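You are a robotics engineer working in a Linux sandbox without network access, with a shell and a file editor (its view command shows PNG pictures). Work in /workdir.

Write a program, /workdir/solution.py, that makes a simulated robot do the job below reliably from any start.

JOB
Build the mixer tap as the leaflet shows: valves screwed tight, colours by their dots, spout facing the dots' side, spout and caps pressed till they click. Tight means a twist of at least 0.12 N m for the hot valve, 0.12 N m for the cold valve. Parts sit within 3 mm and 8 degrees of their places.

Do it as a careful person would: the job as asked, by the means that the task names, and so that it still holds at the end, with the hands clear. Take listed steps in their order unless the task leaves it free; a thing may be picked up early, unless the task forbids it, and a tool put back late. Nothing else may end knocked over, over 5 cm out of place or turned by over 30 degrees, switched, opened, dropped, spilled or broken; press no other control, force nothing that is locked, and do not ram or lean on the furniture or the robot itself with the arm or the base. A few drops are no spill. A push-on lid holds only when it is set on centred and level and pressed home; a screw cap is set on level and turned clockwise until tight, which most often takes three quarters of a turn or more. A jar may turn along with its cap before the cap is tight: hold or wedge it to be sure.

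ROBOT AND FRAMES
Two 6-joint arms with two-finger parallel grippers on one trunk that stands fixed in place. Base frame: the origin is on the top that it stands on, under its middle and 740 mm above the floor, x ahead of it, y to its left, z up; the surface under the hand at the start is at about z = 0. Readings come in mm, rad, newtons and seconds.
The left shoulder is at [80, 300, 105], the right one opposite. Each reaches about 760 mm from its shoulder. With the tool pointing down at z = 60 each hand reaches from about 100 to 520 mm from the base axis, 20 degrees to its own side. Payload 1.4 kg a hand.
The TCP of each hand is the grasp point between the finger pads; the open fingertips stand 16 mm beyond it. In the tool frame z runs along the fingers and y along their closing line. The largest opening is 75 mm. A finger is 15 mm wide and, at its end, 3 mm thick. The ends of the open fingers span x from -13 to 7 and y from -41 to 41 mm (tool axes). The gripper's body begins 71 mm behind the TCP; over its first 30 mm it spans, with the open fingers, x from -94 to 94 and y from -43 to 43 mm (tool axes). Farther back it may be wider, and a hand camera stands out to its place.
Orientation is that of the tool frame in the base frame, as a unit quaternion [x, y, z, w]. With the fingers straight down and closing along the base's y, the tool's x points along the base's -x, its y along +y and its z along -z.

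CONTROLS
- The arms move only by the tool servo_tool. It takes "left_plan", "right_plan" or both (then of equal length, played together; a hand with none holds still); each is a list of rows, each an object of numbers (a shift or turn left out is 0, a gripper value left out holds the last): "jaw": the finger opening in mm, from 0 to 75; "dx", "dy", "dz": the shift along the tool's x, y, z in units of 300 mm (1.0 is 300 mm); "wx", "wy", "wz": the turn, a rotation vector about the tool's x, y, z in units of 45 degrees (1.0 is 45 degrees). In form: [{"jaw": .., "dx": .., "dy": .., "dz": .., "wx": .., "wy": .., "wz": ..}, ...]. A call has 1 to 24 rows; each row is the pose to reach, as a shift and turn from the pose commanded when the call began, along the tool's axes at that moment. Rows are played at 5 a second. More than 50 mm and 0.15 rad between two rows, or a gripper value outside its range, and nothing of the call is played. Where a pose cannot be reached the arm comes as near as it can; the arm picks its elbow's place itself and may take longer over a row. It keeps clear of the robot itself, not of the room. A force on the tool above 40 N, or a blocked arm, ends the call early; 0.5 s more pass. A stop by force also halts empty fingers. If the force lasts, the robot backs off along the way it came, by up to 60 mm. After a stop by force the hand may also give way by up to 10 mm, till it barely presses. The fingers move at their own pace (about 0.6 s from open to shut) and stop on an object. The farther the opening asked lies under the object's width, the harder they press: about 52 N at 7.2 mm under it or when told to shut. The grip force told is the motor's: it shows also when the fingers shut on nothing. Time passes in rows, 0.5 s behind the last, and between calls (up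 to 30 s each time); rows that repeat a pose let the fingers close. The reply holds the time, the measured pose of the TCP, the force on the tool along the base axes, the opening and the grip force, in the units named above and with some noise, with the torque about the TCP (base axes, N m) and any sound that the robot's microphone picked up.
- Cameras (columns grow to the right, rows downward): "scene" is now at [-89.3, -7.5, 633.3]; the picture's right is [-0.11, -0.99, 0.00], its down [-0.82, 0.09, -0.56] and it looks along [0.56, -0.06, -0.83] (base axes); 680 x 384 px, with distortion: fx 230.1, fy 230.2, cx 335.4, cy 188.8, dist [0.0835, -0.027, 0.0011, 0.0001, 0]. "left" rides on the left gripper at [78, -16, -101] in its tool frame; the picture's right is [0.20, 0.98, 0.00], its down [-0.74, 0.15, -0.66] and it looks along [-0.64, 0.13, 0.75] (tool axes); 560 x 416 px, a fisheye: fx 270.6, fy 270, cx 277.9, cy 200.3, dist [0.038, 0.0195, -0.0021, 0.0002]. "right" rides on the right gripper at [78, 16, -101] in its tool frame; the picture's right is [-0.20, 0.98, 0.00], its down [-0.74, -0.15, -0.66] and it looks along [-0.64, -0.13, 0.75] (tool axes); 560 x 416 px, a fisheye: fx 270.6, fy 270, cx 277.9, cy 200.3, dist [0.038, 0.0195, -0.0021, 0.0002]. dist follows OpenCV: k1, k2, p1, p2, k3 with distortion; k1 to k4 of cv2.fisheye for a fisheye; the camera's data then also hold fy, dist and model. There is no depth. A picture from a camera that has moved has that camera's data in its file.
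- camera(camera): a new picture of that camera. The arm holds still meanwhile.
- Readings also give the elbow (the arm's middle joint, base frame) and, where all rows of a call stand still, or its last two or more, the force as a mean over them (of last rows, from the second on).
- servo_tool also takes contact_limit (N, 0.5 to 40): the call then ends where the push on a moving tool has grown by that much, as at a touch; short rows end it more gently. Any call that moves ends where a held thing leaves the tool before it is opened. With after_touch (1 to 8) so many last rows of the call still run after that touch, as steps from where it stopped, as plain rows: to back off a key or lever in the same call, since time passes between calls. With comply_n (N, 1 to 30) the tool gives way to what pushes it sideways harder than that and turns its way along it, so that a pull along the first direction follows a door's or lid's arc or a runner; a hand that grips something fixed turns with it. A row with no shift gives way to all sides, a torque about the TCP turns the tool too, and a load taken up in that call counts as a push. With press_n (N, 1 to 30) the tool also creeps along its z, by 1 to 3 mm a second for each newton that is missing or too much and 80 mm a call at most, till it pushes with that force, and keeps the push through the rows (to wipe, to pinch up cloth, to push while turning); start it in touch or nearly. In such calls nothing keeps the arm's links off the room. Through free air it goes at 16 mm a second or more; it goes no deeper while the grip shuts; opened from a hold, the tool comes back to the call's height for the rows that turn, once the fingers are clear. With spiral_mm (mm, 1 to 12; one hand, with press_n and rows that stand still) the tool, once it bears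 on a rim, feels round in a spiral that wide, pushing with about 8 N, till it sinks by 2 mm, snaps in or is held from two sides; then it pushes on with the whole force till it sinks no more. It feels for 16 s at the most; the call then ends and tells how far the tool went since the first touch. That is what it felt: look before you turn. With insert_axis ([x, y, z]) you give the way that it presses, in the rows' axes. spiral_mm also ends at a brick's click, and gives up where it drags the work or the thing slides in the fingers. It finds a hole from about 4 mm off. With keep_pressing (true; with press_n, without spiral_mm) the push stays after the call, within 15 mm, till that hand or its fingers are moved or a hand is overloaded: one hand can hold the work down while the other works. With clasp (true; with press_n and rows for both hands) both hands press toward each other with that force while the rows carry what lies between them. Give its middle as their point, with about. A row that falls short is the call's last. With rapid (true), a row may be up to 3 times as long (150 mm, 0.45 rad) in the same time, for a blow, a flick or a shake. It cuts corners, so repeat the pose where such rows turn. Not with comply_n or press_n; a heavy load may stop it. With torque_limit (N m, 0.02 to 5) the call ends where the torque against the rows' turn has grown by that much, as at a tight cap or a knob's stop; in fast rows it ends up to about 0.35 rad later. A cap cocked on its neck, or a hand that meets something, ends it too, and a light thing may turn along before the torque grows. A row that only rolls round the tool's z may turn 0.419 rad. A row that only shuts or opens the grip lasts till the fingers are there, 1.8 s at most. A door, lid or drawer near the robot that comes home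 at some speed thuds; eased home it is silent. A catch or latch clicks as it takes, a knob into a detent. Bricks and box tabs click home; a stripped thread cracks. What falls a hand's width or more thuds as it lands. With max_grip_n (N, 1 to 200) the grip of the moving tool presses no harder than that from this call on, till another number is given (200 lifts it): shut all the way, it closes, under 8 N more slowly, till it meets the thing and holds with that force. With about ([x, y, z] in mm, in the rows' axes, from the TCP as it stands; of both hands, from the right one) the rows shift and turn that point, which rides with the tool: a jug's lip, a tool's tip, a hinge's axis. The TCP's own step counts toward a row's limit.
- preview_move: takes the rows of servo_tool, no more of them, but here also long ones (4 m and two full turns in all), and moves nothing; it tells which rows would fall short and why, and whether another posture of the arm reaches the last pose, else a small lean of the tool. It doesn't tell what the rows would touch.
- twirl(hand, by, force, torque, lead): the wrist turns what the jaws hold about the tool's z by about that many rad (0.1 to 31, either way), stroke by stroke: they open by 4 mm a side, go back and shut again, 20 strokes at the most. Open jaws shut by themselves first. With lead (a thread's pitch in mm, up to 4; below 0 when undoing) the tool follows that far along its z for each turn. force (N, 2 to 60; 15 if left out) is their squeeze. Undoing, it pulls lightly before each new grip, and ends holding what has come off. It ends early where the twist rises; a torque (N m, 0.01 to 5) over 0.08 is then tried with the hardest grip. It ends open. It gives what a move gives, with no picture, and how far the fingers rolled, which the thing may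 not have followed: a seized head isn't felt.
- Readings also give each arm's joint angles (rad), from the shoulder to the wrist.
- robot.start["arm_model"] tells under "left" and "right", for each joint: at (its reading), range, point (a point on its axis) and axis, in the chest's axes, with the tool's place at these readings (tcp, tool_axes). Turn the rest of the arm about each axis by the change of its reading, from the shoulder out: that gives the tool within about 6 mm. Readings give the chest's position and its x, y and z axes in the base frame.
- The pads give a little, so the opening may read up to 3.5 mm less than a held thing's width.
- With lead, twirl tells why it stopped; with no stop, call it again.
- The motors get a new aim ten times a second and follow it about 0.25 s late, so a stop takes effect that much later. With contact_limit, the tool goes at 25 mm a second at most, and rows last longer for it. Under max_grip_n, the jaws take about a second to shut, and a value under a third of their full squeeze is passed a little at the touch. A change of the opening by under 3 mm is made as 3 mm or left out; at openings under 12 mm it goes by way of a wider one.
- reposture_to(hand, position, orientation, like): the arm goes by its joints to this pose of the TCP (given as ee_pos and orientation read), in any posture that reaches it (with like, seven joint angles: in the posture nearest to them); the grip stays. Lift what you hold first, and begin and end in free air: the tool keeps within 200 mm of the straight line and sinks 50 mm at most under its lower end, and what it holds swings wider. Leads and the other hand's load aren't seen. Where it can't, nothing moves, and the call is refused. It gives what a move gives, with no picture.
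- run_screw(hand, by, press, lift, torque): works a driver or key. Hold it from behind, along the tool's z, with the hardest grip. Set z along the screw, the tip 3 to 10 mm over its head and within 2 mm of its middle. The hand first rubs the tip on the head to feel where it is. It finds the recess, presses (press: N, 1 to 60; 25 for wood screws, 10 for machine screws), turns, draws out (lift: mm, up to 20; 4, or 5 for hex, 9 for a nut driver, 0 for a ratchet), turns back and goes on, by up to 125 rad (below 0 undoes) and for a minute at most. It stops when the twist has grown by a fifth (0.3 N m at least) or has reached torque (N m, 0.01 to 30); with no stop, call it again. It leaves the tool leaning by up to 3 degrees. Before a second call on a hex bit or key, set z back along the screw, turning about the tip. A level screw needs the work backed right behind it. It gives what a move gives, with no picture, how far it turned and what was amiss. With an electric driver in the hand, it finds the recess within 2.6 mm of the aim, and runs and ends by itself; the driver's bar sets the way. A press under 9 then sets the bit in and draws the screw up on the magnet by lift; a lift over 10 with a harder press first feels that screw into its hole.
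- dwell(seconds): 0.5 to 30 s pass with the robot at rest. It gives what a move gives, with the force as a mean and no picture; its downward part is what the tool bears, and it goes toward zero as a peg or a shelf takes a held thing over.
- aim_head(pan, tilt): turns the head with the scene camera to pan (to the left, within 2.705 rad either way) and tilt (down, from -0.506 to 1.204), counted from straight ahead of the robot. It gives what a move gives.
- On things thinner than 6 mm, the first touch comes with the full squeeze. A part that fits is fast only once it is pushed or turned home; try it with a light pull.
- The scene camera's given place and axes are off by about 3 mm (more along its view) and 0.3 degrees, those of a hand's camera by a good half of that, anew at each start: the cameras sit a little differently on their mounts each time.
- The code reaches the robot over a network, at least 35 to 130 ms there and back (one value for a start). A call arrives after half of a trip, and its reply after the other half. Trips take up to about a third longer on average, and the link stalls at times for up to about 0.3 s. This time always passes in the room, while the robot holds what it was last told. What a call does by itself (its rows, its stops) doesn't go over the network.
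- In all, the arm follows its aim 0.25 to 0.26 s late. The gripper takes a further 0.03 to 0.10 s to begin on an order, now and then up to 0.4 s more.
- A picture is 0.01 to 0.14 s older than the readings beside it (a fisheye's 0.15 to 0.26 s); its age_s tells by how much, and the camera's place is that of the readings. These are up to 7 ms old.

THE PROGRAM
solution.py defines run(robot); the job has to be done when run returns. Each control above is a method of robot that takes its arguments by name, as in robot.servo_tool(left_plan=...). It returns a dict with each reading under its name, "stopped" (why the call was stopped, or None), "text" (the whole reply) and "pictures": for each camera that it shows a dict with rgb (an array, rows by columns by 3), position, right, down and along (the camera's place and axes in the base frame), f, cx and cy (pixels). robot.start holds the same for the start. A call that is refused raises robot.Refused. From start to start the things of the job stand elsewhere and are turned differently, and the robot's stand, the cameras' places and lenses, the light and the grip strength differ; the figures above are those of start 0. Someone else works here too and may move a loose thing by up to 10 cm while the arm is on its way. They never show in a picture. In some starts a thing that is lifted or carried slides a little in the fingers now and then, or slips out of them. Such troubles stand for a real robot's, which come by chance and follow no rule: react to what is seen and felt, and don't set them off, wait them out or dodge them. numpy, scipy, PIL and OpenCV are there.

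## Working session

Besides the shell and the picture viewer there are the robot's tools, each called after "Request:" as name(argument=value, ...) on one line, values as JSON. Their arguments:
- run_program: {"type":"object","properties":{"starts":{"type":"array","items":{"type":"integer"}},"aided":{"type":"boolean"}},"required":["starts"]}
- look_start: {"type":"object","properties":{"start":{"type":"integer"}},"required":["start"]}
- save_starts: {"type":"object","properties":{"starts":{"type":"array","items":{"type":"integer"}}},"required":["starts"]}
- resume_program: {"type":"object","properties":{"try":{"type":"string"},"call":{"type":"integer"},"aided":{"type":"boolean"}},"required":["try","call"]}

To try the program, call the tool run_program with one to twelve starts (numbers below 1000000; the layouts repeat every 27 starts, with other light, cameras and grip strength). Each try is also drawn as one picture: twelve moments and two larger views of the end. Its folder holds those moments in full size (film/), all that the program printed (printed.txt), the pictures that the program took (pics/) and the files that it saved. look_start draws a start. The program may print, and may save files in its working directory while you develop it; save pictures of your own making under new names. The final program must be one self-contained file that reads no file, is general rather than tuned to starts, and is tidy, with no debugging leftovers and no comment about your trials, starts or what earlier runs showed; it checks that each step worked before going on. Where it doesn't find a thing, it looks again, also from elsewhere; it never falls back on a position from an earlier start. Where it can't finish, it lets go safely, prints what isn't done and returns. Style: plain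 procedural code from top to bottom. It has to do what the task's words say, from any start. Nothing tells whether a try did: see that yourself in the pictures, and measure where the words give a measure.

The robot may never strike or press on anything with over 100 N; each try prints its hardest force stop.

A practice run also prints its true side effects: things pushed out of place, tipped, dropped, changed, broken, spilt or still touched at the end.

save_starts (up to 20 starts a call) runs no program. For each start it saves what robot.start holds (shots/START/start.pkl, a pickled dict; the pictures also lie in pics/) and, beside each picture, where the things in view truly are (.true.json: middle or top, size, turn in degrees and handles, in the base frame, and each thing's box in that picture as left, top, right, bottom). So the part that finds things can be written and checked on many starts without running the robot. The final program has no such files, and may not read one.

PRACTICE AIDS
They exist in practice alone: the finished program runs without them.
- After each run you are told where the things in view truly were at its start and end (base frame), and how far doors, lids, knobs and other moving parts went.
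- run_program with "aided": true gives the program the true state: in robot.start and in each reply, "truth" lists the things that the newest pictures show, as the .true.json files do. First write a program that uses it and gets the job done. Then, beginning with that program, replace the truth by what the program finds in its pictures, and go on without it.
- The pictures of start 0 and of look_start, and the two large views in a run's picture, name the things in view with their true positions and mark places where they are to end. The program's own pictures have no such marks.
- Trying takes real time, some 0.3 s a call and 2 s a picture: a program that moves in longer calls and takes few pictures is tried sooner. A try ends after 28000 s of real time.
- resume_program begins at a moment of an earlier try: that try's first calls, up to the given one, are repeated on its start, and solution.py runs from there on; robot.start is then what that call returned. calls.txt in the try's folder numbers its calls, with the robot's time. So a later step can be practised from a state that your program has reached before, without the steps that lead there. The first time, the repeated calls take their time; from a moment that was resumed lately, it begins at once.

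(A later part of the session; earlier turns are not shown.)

View /workdir/v/a.png

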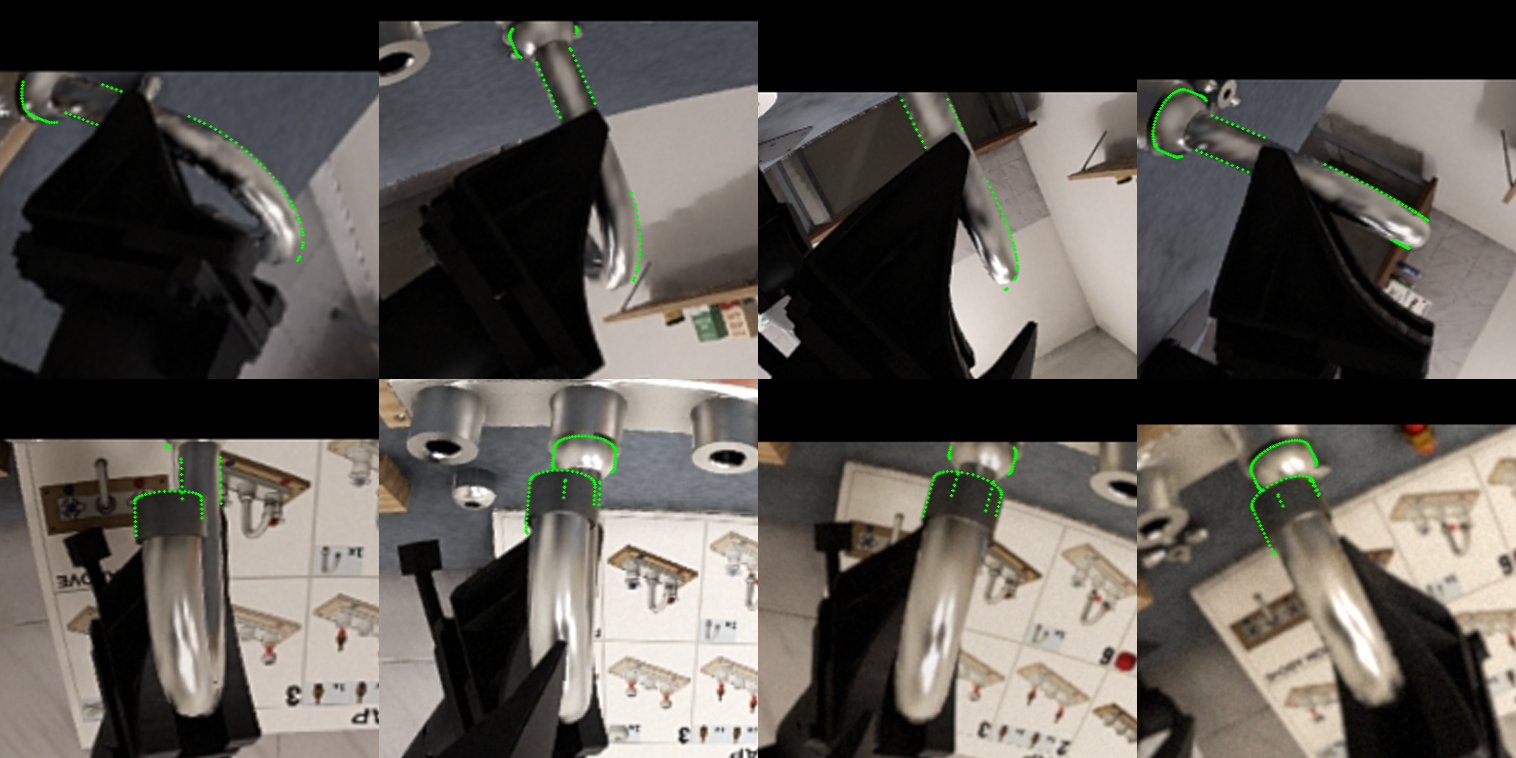

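```bash
cd /workdir; wc -l src/*.py; cat src/l_mount.py
```

```text
   167 src/a_kin.py
   228 src/b_space.py
   270 src/c_plan.py
   132 src/d_move.py
   150 src/e_picture.py
   115 src/f_search.py
   197 src/g_outline.py
    52 src/h_survey.py
   108 src/i_calibrate.py
   210 src/j_find.py
   175 src/k_handle.py
   389 src/l_mount.py
    19 src/z_run.py
  2212 total
# ------------------------------------------------------------------ putting parts in their places

# Offsets for the trials at a seat, along and across the direction in which the held part's place is least sure.
TRIALS = [(0, 0), (0, 0), (0, 0), (-2, 0), (2, 0), (0, 2), (0, -2), (-4.5, 0), (4.5, 0)]
# The doubt in its place with which a part is tried.
SURE = {"valve": 0.9, "cover": 3.0, "handle": 1.2, "cap": 1.2, "spout": 0.7}
THREAD, PITCH = 5.0, 5.0 / 3
FLATS = np.pi / 3
TIGHT = 0.3
CLICKING = ("cap", "spout")
SQUARE = np.radians(3.5)


def board_in(picture):
    """The board as this picture shows it, and the doubt in that: near the hand it is truer than the calibration."""
    board, fit = WORLD["board"], measure_board(picture, False, 0.42, 15)
    return (fit["pose"], 2 * fit["cov"]) if fit else (board, doubt(board, picture["eye"], 2, 0.6))


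def push_down(hand, force, **options):
    down = (read_pose(hand)[1].T @ -UP).tolist()
    send(hand, [ARM[hand]["aim"] or read_pose(hand)] * 10, press_n=force, insert_axis=down, **options)


def ease_off(hand, axes=None):
    """Gives way till the tool hardly presses any more, and keeps it turned to these axes."""
    for _ in range(14):
        force, now = np.array(NOW[hand + "_ft_force"]), read_pose(hand)
        if force[2] > 5 or length(force * FLAT) > 9:
            aim, back = ARM[hand]["aim"] or now, np.eye(3) if axes is None else turn(0.6 * turn_vector(axes @ now[1].T))
            send(hand, [(aim[0] + unit(force) * min(0.4 * length(force), 6), back @ aim[1])] * 2)


def least_sure(cov):
    """The largest level spread of a place, and its direction."""
    values, vectors = np.linalg.eigh(cov[..., :2, :2])
    return np.sqrt(values[..., 1]), vectors[..., 1]


def watch(hand, point, merit):
    """Brings the free hand to a view of a point on the held part. merit rates the camera's places; zero won't do."""
    other = OTHER[hand]
    views = [view_options(other, point, near, far, openness=10) for near, far in ((140, 300), (300, 600))]
    q, score = (np.concatenate(values) for values in zip(*views))
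    if not (ARM[other]["calibrated"] and len(q)):
        return False
    lowered, worth = moved(arm_solids(hand, joints(hand)), (-30 * UP, np.eye(3))), merit(true_camera(other, q)[0])
    score = np.where((worth > 0) & (clearance(other, q, 75, lowered)[:, 1] > 14), score + 8 * worth, -99)
    return any(score[k] > -50 and travel(other, q[k], 75) for k in np.argsort(-score)[:2])


def observe(hand, camera, board, cov):
    """Measures the held part against the board in a new picture. Returns the doubt left; None if it doesn't show."""
    picture = photograph(camera)
    seen, blur = board_in(picture)
    return measure_held(hand, picture, cov, carried(blur, held_pose(hand)[0] - seen[0]), chain(seen, inverse(board)))


def locate_held(hand, board, cov, views):
    """Measures the held part with both hands' cameras, and from up to so many new views while its place is in doubt."""
    def merit(eyes):
        way = held_pose(hand)[0] - eyes
        along = way[:, :, None] * way[:, None]
        error = (length(way)[:, None, None] ** 2 * np.eye(3) - along) / 500 ** 2 + along / 60 ** 2
        after = least_sure(np.linalg.inv(np.linalg.inv(cov[:3, :3]) + np.linalg.inv(error)))[0]
        return np.maximum(0.85 - after / least_sure(cov)[0], 0)

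    def looked(camera):
        left = observe(hand, camera, board, cov)
        return cov if left is None else left

    cov = looked(hand)
    if not is_parked(OTHER[hand]):
        cov = looked(OTHER[hand])
    for _ in range(views):
        if least_sure(cov)[0] < SURE[ARM[hand]["held"]["kind"]] or not watch(hand, held_pose(hand)[0] + 6 * UP, merit):
            break
        cov = looked(OTHER[hand])
    return cov


def feed(hand, seat):
    """Feeds the held part past the mouth of its seat, which is given in the board's frame. True if it shows there."""
    part, board = ARM[hand]["held"], WORLD["board"]
    kind, entry = part["kind"], ENTRY_Z[part["kind"]]

    def tool_at(z, aside=0):
        return shifted(chain(chain(board, (seat[0] * FLAT + z * UP, seat[1])), inverse(part["in_hand"])), aside)

    def stirred(cov, slide, pivot):
        return cov + grip_doubt(hand, slide, pivot) + doubt(seat, seat[0], slide / 2, 0.2)

    if not (reach(hand, tool_at(entry + HOVER + 3)) and holding(hand)):
        return False
    board, cov = board_in(photograph(hand))[0], np.zeros((6, 6))
    for trial, (along, across) in enumerate(TRIALS):
        for views in (2, 1, 0):
            cov = locate_held(hand, board, stirred(cov, 2.5, 3) if views == 2 and trial % 3 == 0 else stirred(cov, 0.4, 0.2), views)
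            way = np.r_[least_sure(cov)[1], 0]
            aside = along * way + across * np.cross(UP, way)
            goal, tool = tool_at(entry + HOVER, aside), tool_pose(hand)
            if length(turn_vector(goal[1] @ tool[1].T)) > 0.17 or joints_for(hand, tool_at(seat[0][2]))[1] < 0:
                return False
            settle(hand, goal, 0.7)
            if length((goal[0] - tool[0]) * FLAT) < 2.5:
                break
        lower(hand, tool_at(entry - 1, aside), patience=4.5)
        if not lower(hand, tool_at(seat[0][2] + (2 if kind == "spout" else -2)), 3, patience=6, guided=True) and kind == "valve" and trial > 1:
            push_down(hand, 10, spiral_mm=4)
        if NOW["clicked"]:
            return True
        if not holding(hand):
            return False
        ease_off(hand)
        cov = locate_held(hand, board, stirred(cov, 1.5, 2), 0)
        foot = chain(inverse(board), held_pose(hand))[0]
        if foot[2] < PAST[kind] and length((foot - seat[0]) * FLAT) < 6:
            return True
        if abs(foot[2] - entry) < 6:
            gain = cov[2] / (cov[2, 2] + 0.5)
            part["in_hand"] = chain(inverse(tool_pose(hand)), nudged(held_pose(hand), gain * (entry + 0.3 - foot[2])))
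            cov = cov - np.outer(gain, cov[2])
        nudge(hand, (entry + HOVER - foot[2]) * UP)
        settle(hand, shifted(tool_pose(hand), (entry + HOVER + 2 - held_pose(hand)[0][2]) * UP), 2)
    return False


def face_front(hand, part):
    """Turns the spout, gripped loose in its socket, till its outlet is straight ahead. After the click it is locked."""
    foot, axes = part["pose"]
    outlet = foot + axes @ SPOUT_LINE[-2]
    for _ in range(4):
        if not watch(hand, outlet, lambda eyes: np.maximum(3 * length(np.cross(unit(outlet - eyes), axes[:, 0])) - 2.2, 0)):
            break
        seen = off_seat(photograph(OTHER[hand]), part, [0.4, 0.4, 2], 1.2, np.radians(np.arange(-15, 16, 3)))
        if seen and abs(seen[1]) < np.radians(1.5):
            break
        if seen:
            back = rot(2, -seen[1])
            slide(hand, chain((foot - back @ foot, back), tool_pose(hand)), fresh=True)
    park(OTHER[hand])


def press_home(hand, part):
    """Pushes the held part down, harder step by step, till there is a click. Then takes the push off.

    The soft joints would turn the hand and send some of the push sideways; each step takes that out."""
    if part["kind"] == "spout" and not NOW["clicked"]:
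        face_front(hand, part)
    start, axes = read_pose(hand)
    for _ in range(30):
        force, (position, now) = np.array(NOW[hand + "_ft_force"]), read_pose(hand)
        if NOW["clicked"] or length((position - start) * [2, 2, 1]) > 30:
            break
        aim = ARM[hand]["aim"] or (position, now)
        relief = unit(force * FLAT) * np.clip(0.6 * (length(force * FLAT) - 2), 0, 4)
        if not send(hand, [(aim[0] + relief - 2.5 * UP, turn(0.6 * turn_vector(axes @ now.T)) @ aim[1])] * 2):
            break
    ease_off(hand, axes)


def release(plan):
    set_jaw(plan["hand"], plan["jaw"])
    slide(plan["hand"], backed(tool_pose(plan["hand"]), BACK_OFF), fresh=True)


def take_again(part, pose):
    """Takes a fresh hold of a part that stands on the board at this pose. Returns the grasp, or None."""
    kind = part["kind"]
    plans = [pick for hand in working_hands() for pick in picks(hand, part, pose, obstacles(hand, part, other=PARK))]
    plan = max(plans, key=lambda pick: pick["score"] - 8 * pick["tool"][1][2, 2] * (kind != "spout") + RANDOM.random() / 2, default=None)
    hand = plan and plan["hand"]
    if not (plan and park(OTHER[hand]) and reach(hand, backed(plan["tool"], BACK_OFF), plan["jaw"])):
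        return None
    tool = chain(board_in(photograph(hand))[0], chain(inverse(WORLD["board"]), plan["tool"]))
    if close_in(hand, tool) and abs(set_jaw(hand, 0, GRIP[kind]) - plan["width"]) < 5:
        return plan
    release(plan)
    return None


def press_again(part, high):
    """Presses a part home that stands this high over its seat."""
    plan = take_again(part, shifted(part["pose"], high * UP))
    if plan:
        if part["kind"] in CLICKING:
            press_home(plan["hand"], part)
        else:
            push_down(plan["hand"], 10, spiral_mm=3)
            ease_off(plan["hand"])
        release(plan)


def off_seat(picture, part, shifts=(0.4, 0.4, 5), tilt=0.5, turns=(0,)):
    """How far over its seat a picture shows a part, and how far turned; None if it doesn't show there."""
    kind, board = part["kind"], board_in(picture)[0]
    seat = chain(board, chain(inverse(WORLD["board"]), part["pose"]))
    others = table_solids(part, WORLD["board"]) + moved(SOLIDS["board"], board)
    cov = doubt(seat, seat[0], shifts, [tilt, tilt, 5])
    fits = [seek_outline(picture, kind, part["side"], (seat[0], rot(2, angle) @ seat[1]), cov, others, 4 + 2 * shifts[2]) for angle in turns]
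    fit = max(fits, key=lambda fit: fit["merit"])
    if fit["share"] < LEAST_SHARE[kind]:
        return None
    return (fit["pose"][0] - seat[0])[2], yaw_of(fit["pose"][1] @ seat[1].T)


def checked_height(hand, part):
    """How far over its seat a part stands, as this hand or else a view from elsewhere shows it; None if it isn't there."""
    seen = off_seat(photograph(hand), part)
    for near, far in ((150, 220), (200, 280)):
        if seen is None or seen[0] > 2.5:
            picture = look_at(middle(part["kind"], part["pose"]), near, far, part)
            seen = picture and off_seat(picture, part) or seen
    return seen and seen[0]


def square_up(part):
    """Looks at a mounted handle, and turns it back if two views in a row show that it isn't square to the board."""
    foot, axes = part["pose"]
    last = None
    for _ in range(8):
        picture = look_at(foot + 10 * UP, 150, 230, part)
        seen = picture and off_seat(picture, part, [0.4, 0.4, 0.6], 0.5, np.radians(np.arange(-40, 41, 10)))
        if not seen:
            continue
        if abs(seen[1]) < SQUARE:
            return
        agreed, last = last is not None and abs(seen[1] - last) < SQUARE, seen[1]
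        plan = agreed and take_again(part, (foot, rot(2, last) @ axes))
        if plan:
            back, last = rot(2, -last), None
            settle(plan["hand"], chain((foot - back @ foot, back), tool_pose(plan["hand"])), 1)
            release(plan)


def nut_grips(board, side, yaws, lean, high):
    """Tool poses that hold the nut of a valve standing this high over its seat."""
    foot = board[0] + board[1] @ [SOCKET_X[side], 0, SEAT_Z["valve"]] + np.reshape(high, (-1, 1)) * UP
    return around(foot + 27.5 * UP, tool_axes(yaws, lean), foot[:, 2] + 23.5)


def stroke_plan(side):
    """The hand, lean, first heading and sweep that turn a valve farthest at one go."""
    yaws, options = np.radians(np.arange(360, -360, -5.0)), []
    for hand in SIDE:
        solids = obstacles(hand, other=PARK)
        for lean in np.radians([0, 12, 24, 36, 48, -12]):
            tools = nut_grips(WORLD["board"], side, yaws, lean, 2)
            good = (rate(hand, tools, 42, solids) > -2) & (joints_for(hand, backed(tools, BACK_OFF))[1] > 0.03)
            run = 0
            for yaw, usable_here in zip(yaws, good & ARM[hand]["calibrated"]):
                run = run + 1 if usable_here else 0
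                sweep = np.radians(5 * (run - 1))
                options.append((min(sweep, 3.7) - 2.5 * abs(lean) + 0.1 * sweep, hand, lean, yaw + sweep, sweep))
    return max((option for option in options if option[4] > 0.65), default=[0])[1:]


def screw_down(part):
    """Turns a valve clockwise, stroke by stroke, till it twice resists with a firm twist and shows at its seat."""
    side, plan = part["side"], stroke_plan(part["side"])
    if not plan:
        return False
    hand, lean, first, sweep = plan
    board, turned = WORLD["board"], 0.0

    def grips(yaws, turns):
        return nut_grips(board, side, np.atleast_1d(yaws), lean, np.maximum(THREAD - PITCH * turns / (2 * np.pi) - 0.5, 0))

    def swing(start, end, turns, **options):
        yaws = np.linspace(start, end, int(abs(end - start) / 0.135) + 2)[1:]
        poses = zip(*grips(yaws, turns + max(start - end, 0) * np.linspace(0, 1, len(yaws))))
        return send(hand, [as_read(hand, pose) for pose in poses], **options)

    if not (park(OTHER[hand]) and reach(hand, backed(some(grips(first, 0), 0), BACK_OFF), 42)):
        return False
    board, yaw, stops = board_in(photograph(hand))[0], first, 0
    for _ in range(40):
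        if turned > 5 * 2 * np.pi or not settle(hand, some(grips(yaw, turned), 0), 1) or not 19 < set_jaw(hand, 0, 30) < 27:
            break
        end = max(first - sweep, yaw - 3.45)
        while stops < 2 and yaw > end + 0.25:
            before = tool_pose(hand)[1]
            free = swing(yaw, end, turned, torque_limit=TIGHT)
            gone = yaw - end if free else -turn_vector(tool_pose(hand)[1] @ before.T)[2]
            resisted = "torque" in (NOW["stopped"] or "")
            yaw, turned, stops = yaw - gone, turned + gone, 0 if not resisted else stops + 1 if gone < 0.35 else 1
            if not resisted:
                break
        if stops == 2:
            break
        set_jaw(hand, 42)
        back = min(yaw + FLATS * max(np.floor((first - yaw) / FLATS + 0.01), 1), first)
        swing(yaw, back, turned, fresh=True)
        yaw = back
    set_jaw(hand, 42)
    slide(hand, backed(tool_pose(hand), BACK_OFF), fresh=True)
    high = checked_height(hand, part)
    return stops == 2 and high is not None and high < 2.5


def see_home(hand, part):
    """Checks that a part is down on its seat and has clicked if it should, and presses it again till it is so."""
    for _ in range(4):
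        high = checked_height(hand, part)
        if part["kind"] in CLICKING and NOW["clicked"]:
            return True
        if high is None:
            forget(part)
            part["seated"] = False
            search_again(part["pose"][0] * FLAT)
            return False
        if part["kind"] not in CLICKING and high < 2.5:
            return True
        press_again(part, max(high, 1.5))
    return False


def put_in_place(hand, side, loosely):
    """Takes the held part to its seat and, unless it is only to stand there loosely, makes it fast and checks it."""
    part, NOW["clicked"] = ARM[hand]["held"], False
    kind = part["kind"]
    for _ in range(3):
        score, seat = best_seat(hand, kind, side, part["in_hand"], part["width"], obstacles(hand))
        fed = score > -50 and feed(hand, chain(inverse(WORLD["board"]), seat))
        if fed or not ARM[hand]["held"]:
            break
    if not (fed and kind == "spout"):
        park(OTHER[hand])
    if not fed:
        return False
    if kind in CLICKING and not loosely:
        press_home(hand, dict(part, pose=seat))
    ease_off(hand)
    part.update(seated=True, clicked=NOW["clicked"])
    let_go(hand, seat)
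    if kind == "valve":
        part["pose"] = shifted(seat, -THREAD * UP)
        return screw_down(part) or screw_down(part)
    return loosely or see_home(hand, part)


def plan_for(parts, side):
    """The part to take next and how: straight to its seat, by way of a better spot, or first dragged out of a tight place."""
    tight = []
    for planner in (lambda part: direct_plan(part, part["pose"], side), lambda part: detour_plan(part, side),
                    lambda part: drag_plan(part) if part["kind"] in CROWN else swing_plan(part) if tilt_of(part["pose"][1]) > 1 else None):
        plans = [(part, plan) for part in parts for plan in [planner(part)] if plan]
        for part, plan in sorted(plans, key=lambda pair: -pair[1]["score"]):
            if plan["gain"] > 0.3 if "gain" in plan else plan["score"] > -3.3 or "spot" in plan and plan["ease"] > -2.6:
                return part, plan
            tight.append((part, plan))
    return tight[0] if tight else (None, None)


def mount(kind, side, loosely=False):
    """Finds a part of this kind and gets it to its seat, trying again after whatever goes amiss on the way.

    Where the spout on its stand bars the way to a part, it waits loosely in its socket till its turn comes."""
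    for part in WORLD["parts"]:
        if kind == part["kind"] == "spout" and part["seated"]:
            NOW["clicked"] = part["clicked"]
            return see_home(working_hands()[0], part)
    for _ in range(14):
        parts = find_parts(kind, side, 1)
        if not parts:
            return False
        part, plan = plan_for(parts, side)
        if not plan or plan.get("gain", 9) < 0.6:
            spouts = [spout for spout in loose_parts("spout") if spout is not parts[0] and length(spout["pose"][0] - parts[0]["pose"][0]) < 250]
            if spouts and mount("spout", None, True):
                continue
        if not plan:
            return False
        hand, part["lay"] = plan["hand"], part["pose"]
        if "way" in plan:
            drag(part, plan)
            continue
        if not pick_up(part, plan):
            continue
        if "spot" in plan:
            put_down(hand, plan["spot"])
        else:
            done = put_in_place(hand, side, loosely)
            if part["seated"]:
                return done
        set_aside(hand)
    return False
```

```bash
cd /workdir; cat src/d_move.py src/z_run.py; cat mk.sh; cat sub.py; cat ed.py
```

```text
# ------------------------------------------------------------------ moving

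PARK = np.array([0.0, -0.2, 0.8, 0.0, np.pi / 2, 0.0])


def call(name, **arguments):
    try:
        reply = getattr(NOW["robot"], name)(**arguments)
    except NOW["robot"].Refused as refusal:
        reply = dict(stopped="refused", text=str(refusal))
    NOW.update(reply)
    NOW["clicked"] = NOW.get("clicked") or "snap" in reply["text"] or "click" in reply["text"]
    return reply


def send(hand, readings, jaw=None, fresh=False, **options):
    """Plays poses given as the motors would read them. True if no row was stopped or fell short.

    In free air a fresh start from the measured pose takes out the droop; in touch the command is followed on."""
    arm = ARM[hand]
    if fresh or arm["aim"] is None:
        arm["aim"] = read_pose(hand)
    for first in range(0, len(readings), 24):
        rows = []
        for pose in readings[first:first + 24]:
            shift, R = chain(inverse(arm["aim"]), pose)
            values = np.r_[shift / 300, turn_vector(R) / (np.pi / 4)]
            rows.append(dict(zip(("dx", "dy", "dz", "wx", "wy", "wz"), values.tolist())))
            if jaw is not None:
                rows[-1]["jaw"] = float(np.clip(jaw, 0, 75))
        reply = call("servo_tool", **{hand + "_plan": rows}, **options)
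        if reply["stopped"] or "out of reach" in reply["text"]:
            arm["aim"] = None
            return False
        arm["aim"] = pose
    return True


def as_read(hand, pose):
    return forward(hand, joints_for(hand, pose)[0])[0]


def between(a, b, step, hold):
    """Poses on the straight way from a to b, with b repeated."""
    vector = turn_vector(a[1].T @ b[1])
    count = int(max(length(b[0] - a[0]) / step, length(vector) / 0.1)) + 1
    shares = np.r_[np.arange(1, count + 1) / count, np.ones(hold)]
    return [(a[0] + t * (b[0] - a[0]), a[1] @ turn(t * vector)) for t in shares]


def slide(hand, pose, step=12.0, hold=2, jaw=None, fresh=False, **options):
    """Takes the real tool to a pose in a straight line."""
    start = read_pose(hand) if fresh or ARM[hand]["aim"] is None else ARM[hand]["aim"]
    return send(hand, between(start, as_read(hand, pose), step, hold), jaw, fresh, **options)


def nudge(hand, shift, step=4.0, **options):
    """Shifts the commanded pose, whatever the tool bears on."""
    start = ARM[hand]["aim"] or read_pose(hand)
    return send(hand, between(start, shifted(start, shift), step, 1), **options)


def bear_down(hand, force, shift):
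    """Keeps up a downward push while the tool slowly makes this shift."""
    start = ARM[hand]["aim"] or read_pose(hand)
    rows = [shifted(start, share * shift) for share in np.arange(1, 9) / 8]
    return send(hand, rows, press_n=force, insert_axis=(read_pose(hand)[1].T @ -UP).tolist())


def settle(hand, pose, within=0.5):
    """Moves to a near pose in free air, and again while the soft joints leave the tool off it."""
    for _ in range(3):
        if not slide(hand, pose, fresh=True):
            return False
        if length(tool_pose(hand)[0] - pose[0]) < within:
            break
    return True


def follow(hand, corners, jaw=None):
    readings = []
    for a, b in zip(corners, corners[1:]):
        for count in range(1, 400):
            P, R = forward(hand, a + np.linspace(0, 1, count + 1)[:, None] * (b - a))[0]
            if length(np.diff(P, axis=0)).max() < 32 and length(turn_vector(R[:-1].transpose(0, 2, 1) @ R[1:])).max() < 0.11:
                break
        readings += list(zip(P[1:], R[1:])) + [(P[-1], R[-1])]
    return send(hand, readings + readings[-1:], jaw, fresh=True)


def travel(hand, goal, jaw=None):
    """Takes the arm to these joint readings by a way that is clear of everything. False if it didn't get there."""
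    arm = ARM[hand]
    held = arm["held"]
    load = held and load_balls(held["kind"], held["in_hand"])
    margin, slack = (20, 0.02) if arm["calibrated"] else (35, 0.08)
    for share in (1, 1, 0.5):
        start = joints(hand)
        path = plan_path(hand, start, goal, max(jaw or 0, opening(hand)), obstacles(hand), load, margin * share, slack)
        if path and follow(hand, path, jaw):
            return True
        if path and NOW["stopped"] and "out of reach" not in NOW["text"]:
            return False
    arm["barred"].append(goal)
    return False


def reach(hand, pose, jaw=None):
    q, room = joints_for(hand, pose)
    return room > 0 and travel(hand, q, jaw)


def set_jaw(hand, jaw, force=200):
    call("servo_tool", **{hand + "_plan": [{"jaw": float(np.clip(jaw, 0, 75))}] * 3}, max_grip_n=force)
    return opening(hand)


def is_parked(hand):
    return length((joints(hand) - PARK) * LEVERS) < 40


def park(hand):
    return is_parked(hand) or travel(hand, PARK)


def raise_arm(hand):
    """Stands the arm upright over its foot. It keeps within the room it takes up at the start, so this needs no map."""
    start = joints(hand)
    lifted = np.r_[start[0], PARK[1:3], start[3:]]
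    follow(hand, [start, lifted, np.r_[start[0], PARK[1:]], PARK])


def run(robot):
    NOW.update(robot.start, robot=robot)
    note_mounts(robot.start)
    for hand in SIDE:
        raise_arm(hand)
    left_over = list(STEPS)
    if survey_station() and survey_parts():
        while left_over and mount(*left_over[0]):
            left_over.pop(0)
        for part in WORLD["parts"] if not left_over else ():
            if part["seated"] and part["kind"] == "handle":
                square_up(part)
        for hand in SIDE:
            set_aside(hand)
            park(hand)
    if left_over:
        print("Not done:", ", ".join(f"{side} {kind}" if side else kind for kind, side in left_over))
    else:
        print("The tap is built.")
#!/bin/sh
# mk.sh [final | file.py]
cd /workdir
if [ "$1" = final ]; then cat src/*.py > solution.py; else cat src/[a-y]_*.py dbg.py ${1:-src/z_run.py} dbg_end.py > solution.py; fi
python3 -m pyflakes solution.py 2>/dev/null | head; python3 -c "import solution"
def sub(f,a,b,n=1):
    s=open('/workdir/src/'+f).read(); assert a in s,(f,a); open('/workdir/src/'+f,'w').write(s.replace(a,b) if n==0 else s.replace(a,b,n))
def swap(f,start,end,new):
    s=open('/workdir/src/'+f).read(); a=s.index(start); b=s.index(end,a+1) if end else len(s); open('/workdir/src/'+f,'w').write(s[:a]+new+s[b:])
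from sub import *
sub('d_move.py','''    NOW.update(reply)
''','''    NOW.update(reply)
    NOW["clicked"] = NOW.get("clicked") or "snap" in reply["text"] or "click" in reply["text"]
''')
sub('d_move.py','''        NOW["heard"] = NOW.get("heard", "") + reply["text"]
''','')
sub('l_mount.py','''def clicked():
    return "snap" in NOW["heard"] or "click" in NOW["heard"]


''','')
sub('l_mount.py','''    ease_off(hand, axes)
    return clicked()
''','''    ease_off(hand, axes)
''')
sub('l_mount.py','clicked()','NOW["clicked"]',0)
swap('l_mount.py','def face_front(','def press_home(','''def face_front(hand, part):
    """Turns the spout, gripped loose in its socket, till its outlet is straight ahead. After the click it is locked."""
    foot, axes = part["pose"]
    outlet = foot + axes @ SPOUT_LINE[-2]
    for _ in range(4):
        if not watch(hand, outlet, lambda eyes: np.maximum(3 * length(np.cross(unit(outlet - eyes), axes[:, 0])) - 2.2, 0)):
            break
        seen = off_seat(photograph(OTHER[hand]), part, [0.4, 0.4, 2], 1.2, np.radians(np.arange(-15, 16, 3)))
        if seen and abs(seen[1]) < np.radians(1.5):
            break
        if seen:
            back = rot(2, -seen[1])
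            slide(hand, chain((foot - back @ foot, back), tool_pose(hand)), fresh=True)
    park(OTHER[hand])


''')
sub('l_mount.py','''def press_home(hand):''','''def press_home(hand, part):''')
sub('l_mount.py','''    start, axes = read_pose(hand)
    for _ in range(30):''','''    if part["kind"] == "spout" and not NOW["clicked"]:
        face_front(hand, part)
    start, axes = read_pose(hand)
    for _ in range(30):''')
sub('l_mount.py','press_home(plan["hand"])','press_home(plan["hand"], part)')
sub('l_mount.py','def off_seat(picture, part, high=5.0, turns=(0,)):','def off_seat(picture, part, shifts=(0.4, 0.4, 5), tilt=0.5, turns=(0,)):')
sub('l_mount.py','[0.4, 0.4, high], [0.6, 0.6, 5])','shifts, [tilt, tilt, 5])')
sub('l_mount.py','4 + 2 * high','4 + 2 * shifts[2]')
sub('l_mount.py','''        if not lower(hand, tool_at(seat[0][2] - 2), 3''','''        if not lower(hand, tool_at(seat[0][2] + (2 if kind == "spout" else -2)), 3''')
sub('l_mount.py','SQUARE = {"handle": np.radians(4), "spout": np.radians(3)}\n','SQUARE = np.radians(3.5)\n')
swap('l_mount.py','def square_up(','def nut_grips(','''def square_up(part):
    """Looks at a mounted handle, and turns it back if two views in a row show that it isn't square to the board."""
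    foot, axes = part["pose"]
    last = None
    for _ in range(8):
        picture = look_at(foot + 10 * UP, 150, 230, part)
        seen = picture and off_seat(picture, part, [0.4, 0.4, 0.6], 0.5, np.radians(np.arange(-40, 41, 10)))
        if not seen:
            continue
        if abs(seen[1]) < SQUARE:
            return
        agreed, last = last is not None and abs(seen[1] - last) < SQUARE, seen[1]
        plan = agreed and take_again(part, (foot, rot(2, last) @ axes))
        if plan:
            back, last = rot(2, -last), None
            settle(plan["hand"], chain((foot - back @ foot, back), tool_pose(plan["hand"])), 1)
            release(plan)


''')
sub('l_mount.py','''    best = max(option for option in options if option[4] > 0.5 or option is options[0])
    return best[1:] if best[4] > 0.5 else None
''','''    return max((option for option in options if option[4] > 0.65), default=[0])[1:]
''')
swap('l_mount.py','    board, yaw = board_in(photograph(hand))[0], first','    set_jaw(hand, 42)\n    slide(hand, backed','''    board, yaw, stops = board_in(photograph(hand))[0], first, 0
    for _ in range(40):
        if turned > 5 * 2 * np.pi or not settle(hand, some(grips(yaw, turned), 0), 1) or not 19 < set_jaw(hand, 0, 30) < 27:
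            break
        end = max(first - sweep, yaw - 3.45)
        while stops < 2 and yaw > end + 0.25:
            before = tool_pose(hand)[1]
            free = swing(yaw, end, turned, torque_limit=TIGHT)
            gone = yaw - end if free else -turn_vector(tool_pose(hand)[1] @ before.T)[2]
            resisted = "torque" in (NOW["stopped"] or "")
            yaw, turned, stops = yaw - gone, turned + gone, 0 if not resisted else stops + 1 if gone < 0.35 else 1
            if not resisted:
                break
        if stops == 2:
            break
        set_jaw(hand, 42)
        back = min(yaw + FLATS * max(np.floor((first - yaw) / FLATS + 0.01), 1), first)
        swing(yaw, back, turned, fresh=True)
        yaw = back
''')
sub('l_mount.py','board, turned, tight = WORLD["board"], 0.0, False','board, turned = WORLD["board"], 0.0')
sub('l_mount.py','return tight and high','return stops == 2 and high')
sub('l_mount.py','TIGHT = 0.3\n','FLATS = np.pi / 3\nTIGHT = 0.3\n')
swap('l_mount.py','def see_home(','def plan_for(','''def see_home(hand, part):
    """Checks that a part is down on its seat and has clicked if it should, and presses it again till it is so."""
    for _ in range(4):
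        high = checked_height(hand, part)
        if part["kind"] in CLICKING and NOW["clicked"]:
            return True
        if high is None:
            forget(part)
            part["seated"] = False
            search_again(part["pose"][0] * FLAT)
            return False
        if part["kind"] not in CLICKING and high < 2.5:
            return True
        press_again(part, max(high, 1.5))
    return False


def put_in_place(hand, side, loosely):
    """Takes the held part to its seat and, unless it is only to stand there loosely, makes it fast and checks it."""
    part, NOW["clicked"] = ARM[hand]["held"], False
    kind = part["kind"]
    for _ in range(3):
        score, seat = best_seat(hand, kind, side, part["in_hand"], part["width"], obstacles(hand))
        fed = score > -50 and feed(hand, chain(inverse(WORLD["board"]), seat))
        if fed or not ARM[hand]["held"]:
            break
    if not (fed and kind == "spout"):
        park(OTHER[hand])
    if not fed:
        return False
    if kind in CLICKING and not loosely:
        press_home(hand, dict(part, pose=seat))
    ease_off(hand)
    part.update(seated=True, clicked=NOW["clicked"])
    let_go(hand, seat)
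    if kind == "valve":
        part["pose"] = shifted(seat, -THREAD * UP)
        return screw_down(part) or screw_down(part)
    return loosely or see_home(hand, part)


''')
sub('l_mount.py','''            return press_again(part, 1.5) or see_home(working_hands()[0], part, False)''','''            NOW["clicked"] = part["clicked"]
            return see_home(working_hands()[0], part)''')
sub('z_run.py','part["kind"] in SQUARE','part["kind"] == "handle"')
sub('c_plan.py','''        axes, height = turn_onto(axes[:, 2], level) @ axes, 11.7 * UP
    turned = np.tile(rot(2, YAWS) @ axes, (len(spots), 1, 1))
    return np.repeat(spots, len(YAWS), 0) + height - turned[:, :, 2] * 30 * (kind == "valve"), turned
''','''        axes, height = turn_onto(axes[:, 2], level) @ axes, 11.7 * UP
    turns = rot(2, YAWS) @ axes
    if kind == "spout":
        turns, spots, height = np.vstack([rot(2, YAWS) @ axes for axes in SPOUT_LYING]), WORLD["spots"][gaps > 110], 12.5 * UP
    turned = np.tile(turns, (len(spots), 1, 1))
    return np.repeat(spots, len(turns), 0) + height - turned @ {"valve": 30 * UP, "spout": [0, -35, 80]}.get(kind, np.zeros(3)), turned
''')
sub('c_plan.py','LYING = np.radians(8)\n','LYING = np.radians(8)\nSPOUT_LYING = rot(1, np.radians([94, -94]))\n')
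sub('k_handle.py','''    tool = shifted(tool, (0.5 - (balls[:, 2] - balls[:, 3]).min() * (part["kind"] == "valve")
                          - chain(tool, part["in_hand"])[0][2] * (part["kind"] != "valve")) * UP)
''','''    tool = shifted(tool, (0.5 - (balls[:, 2] - balls[:, 3]).min()) * UP)
''')
```

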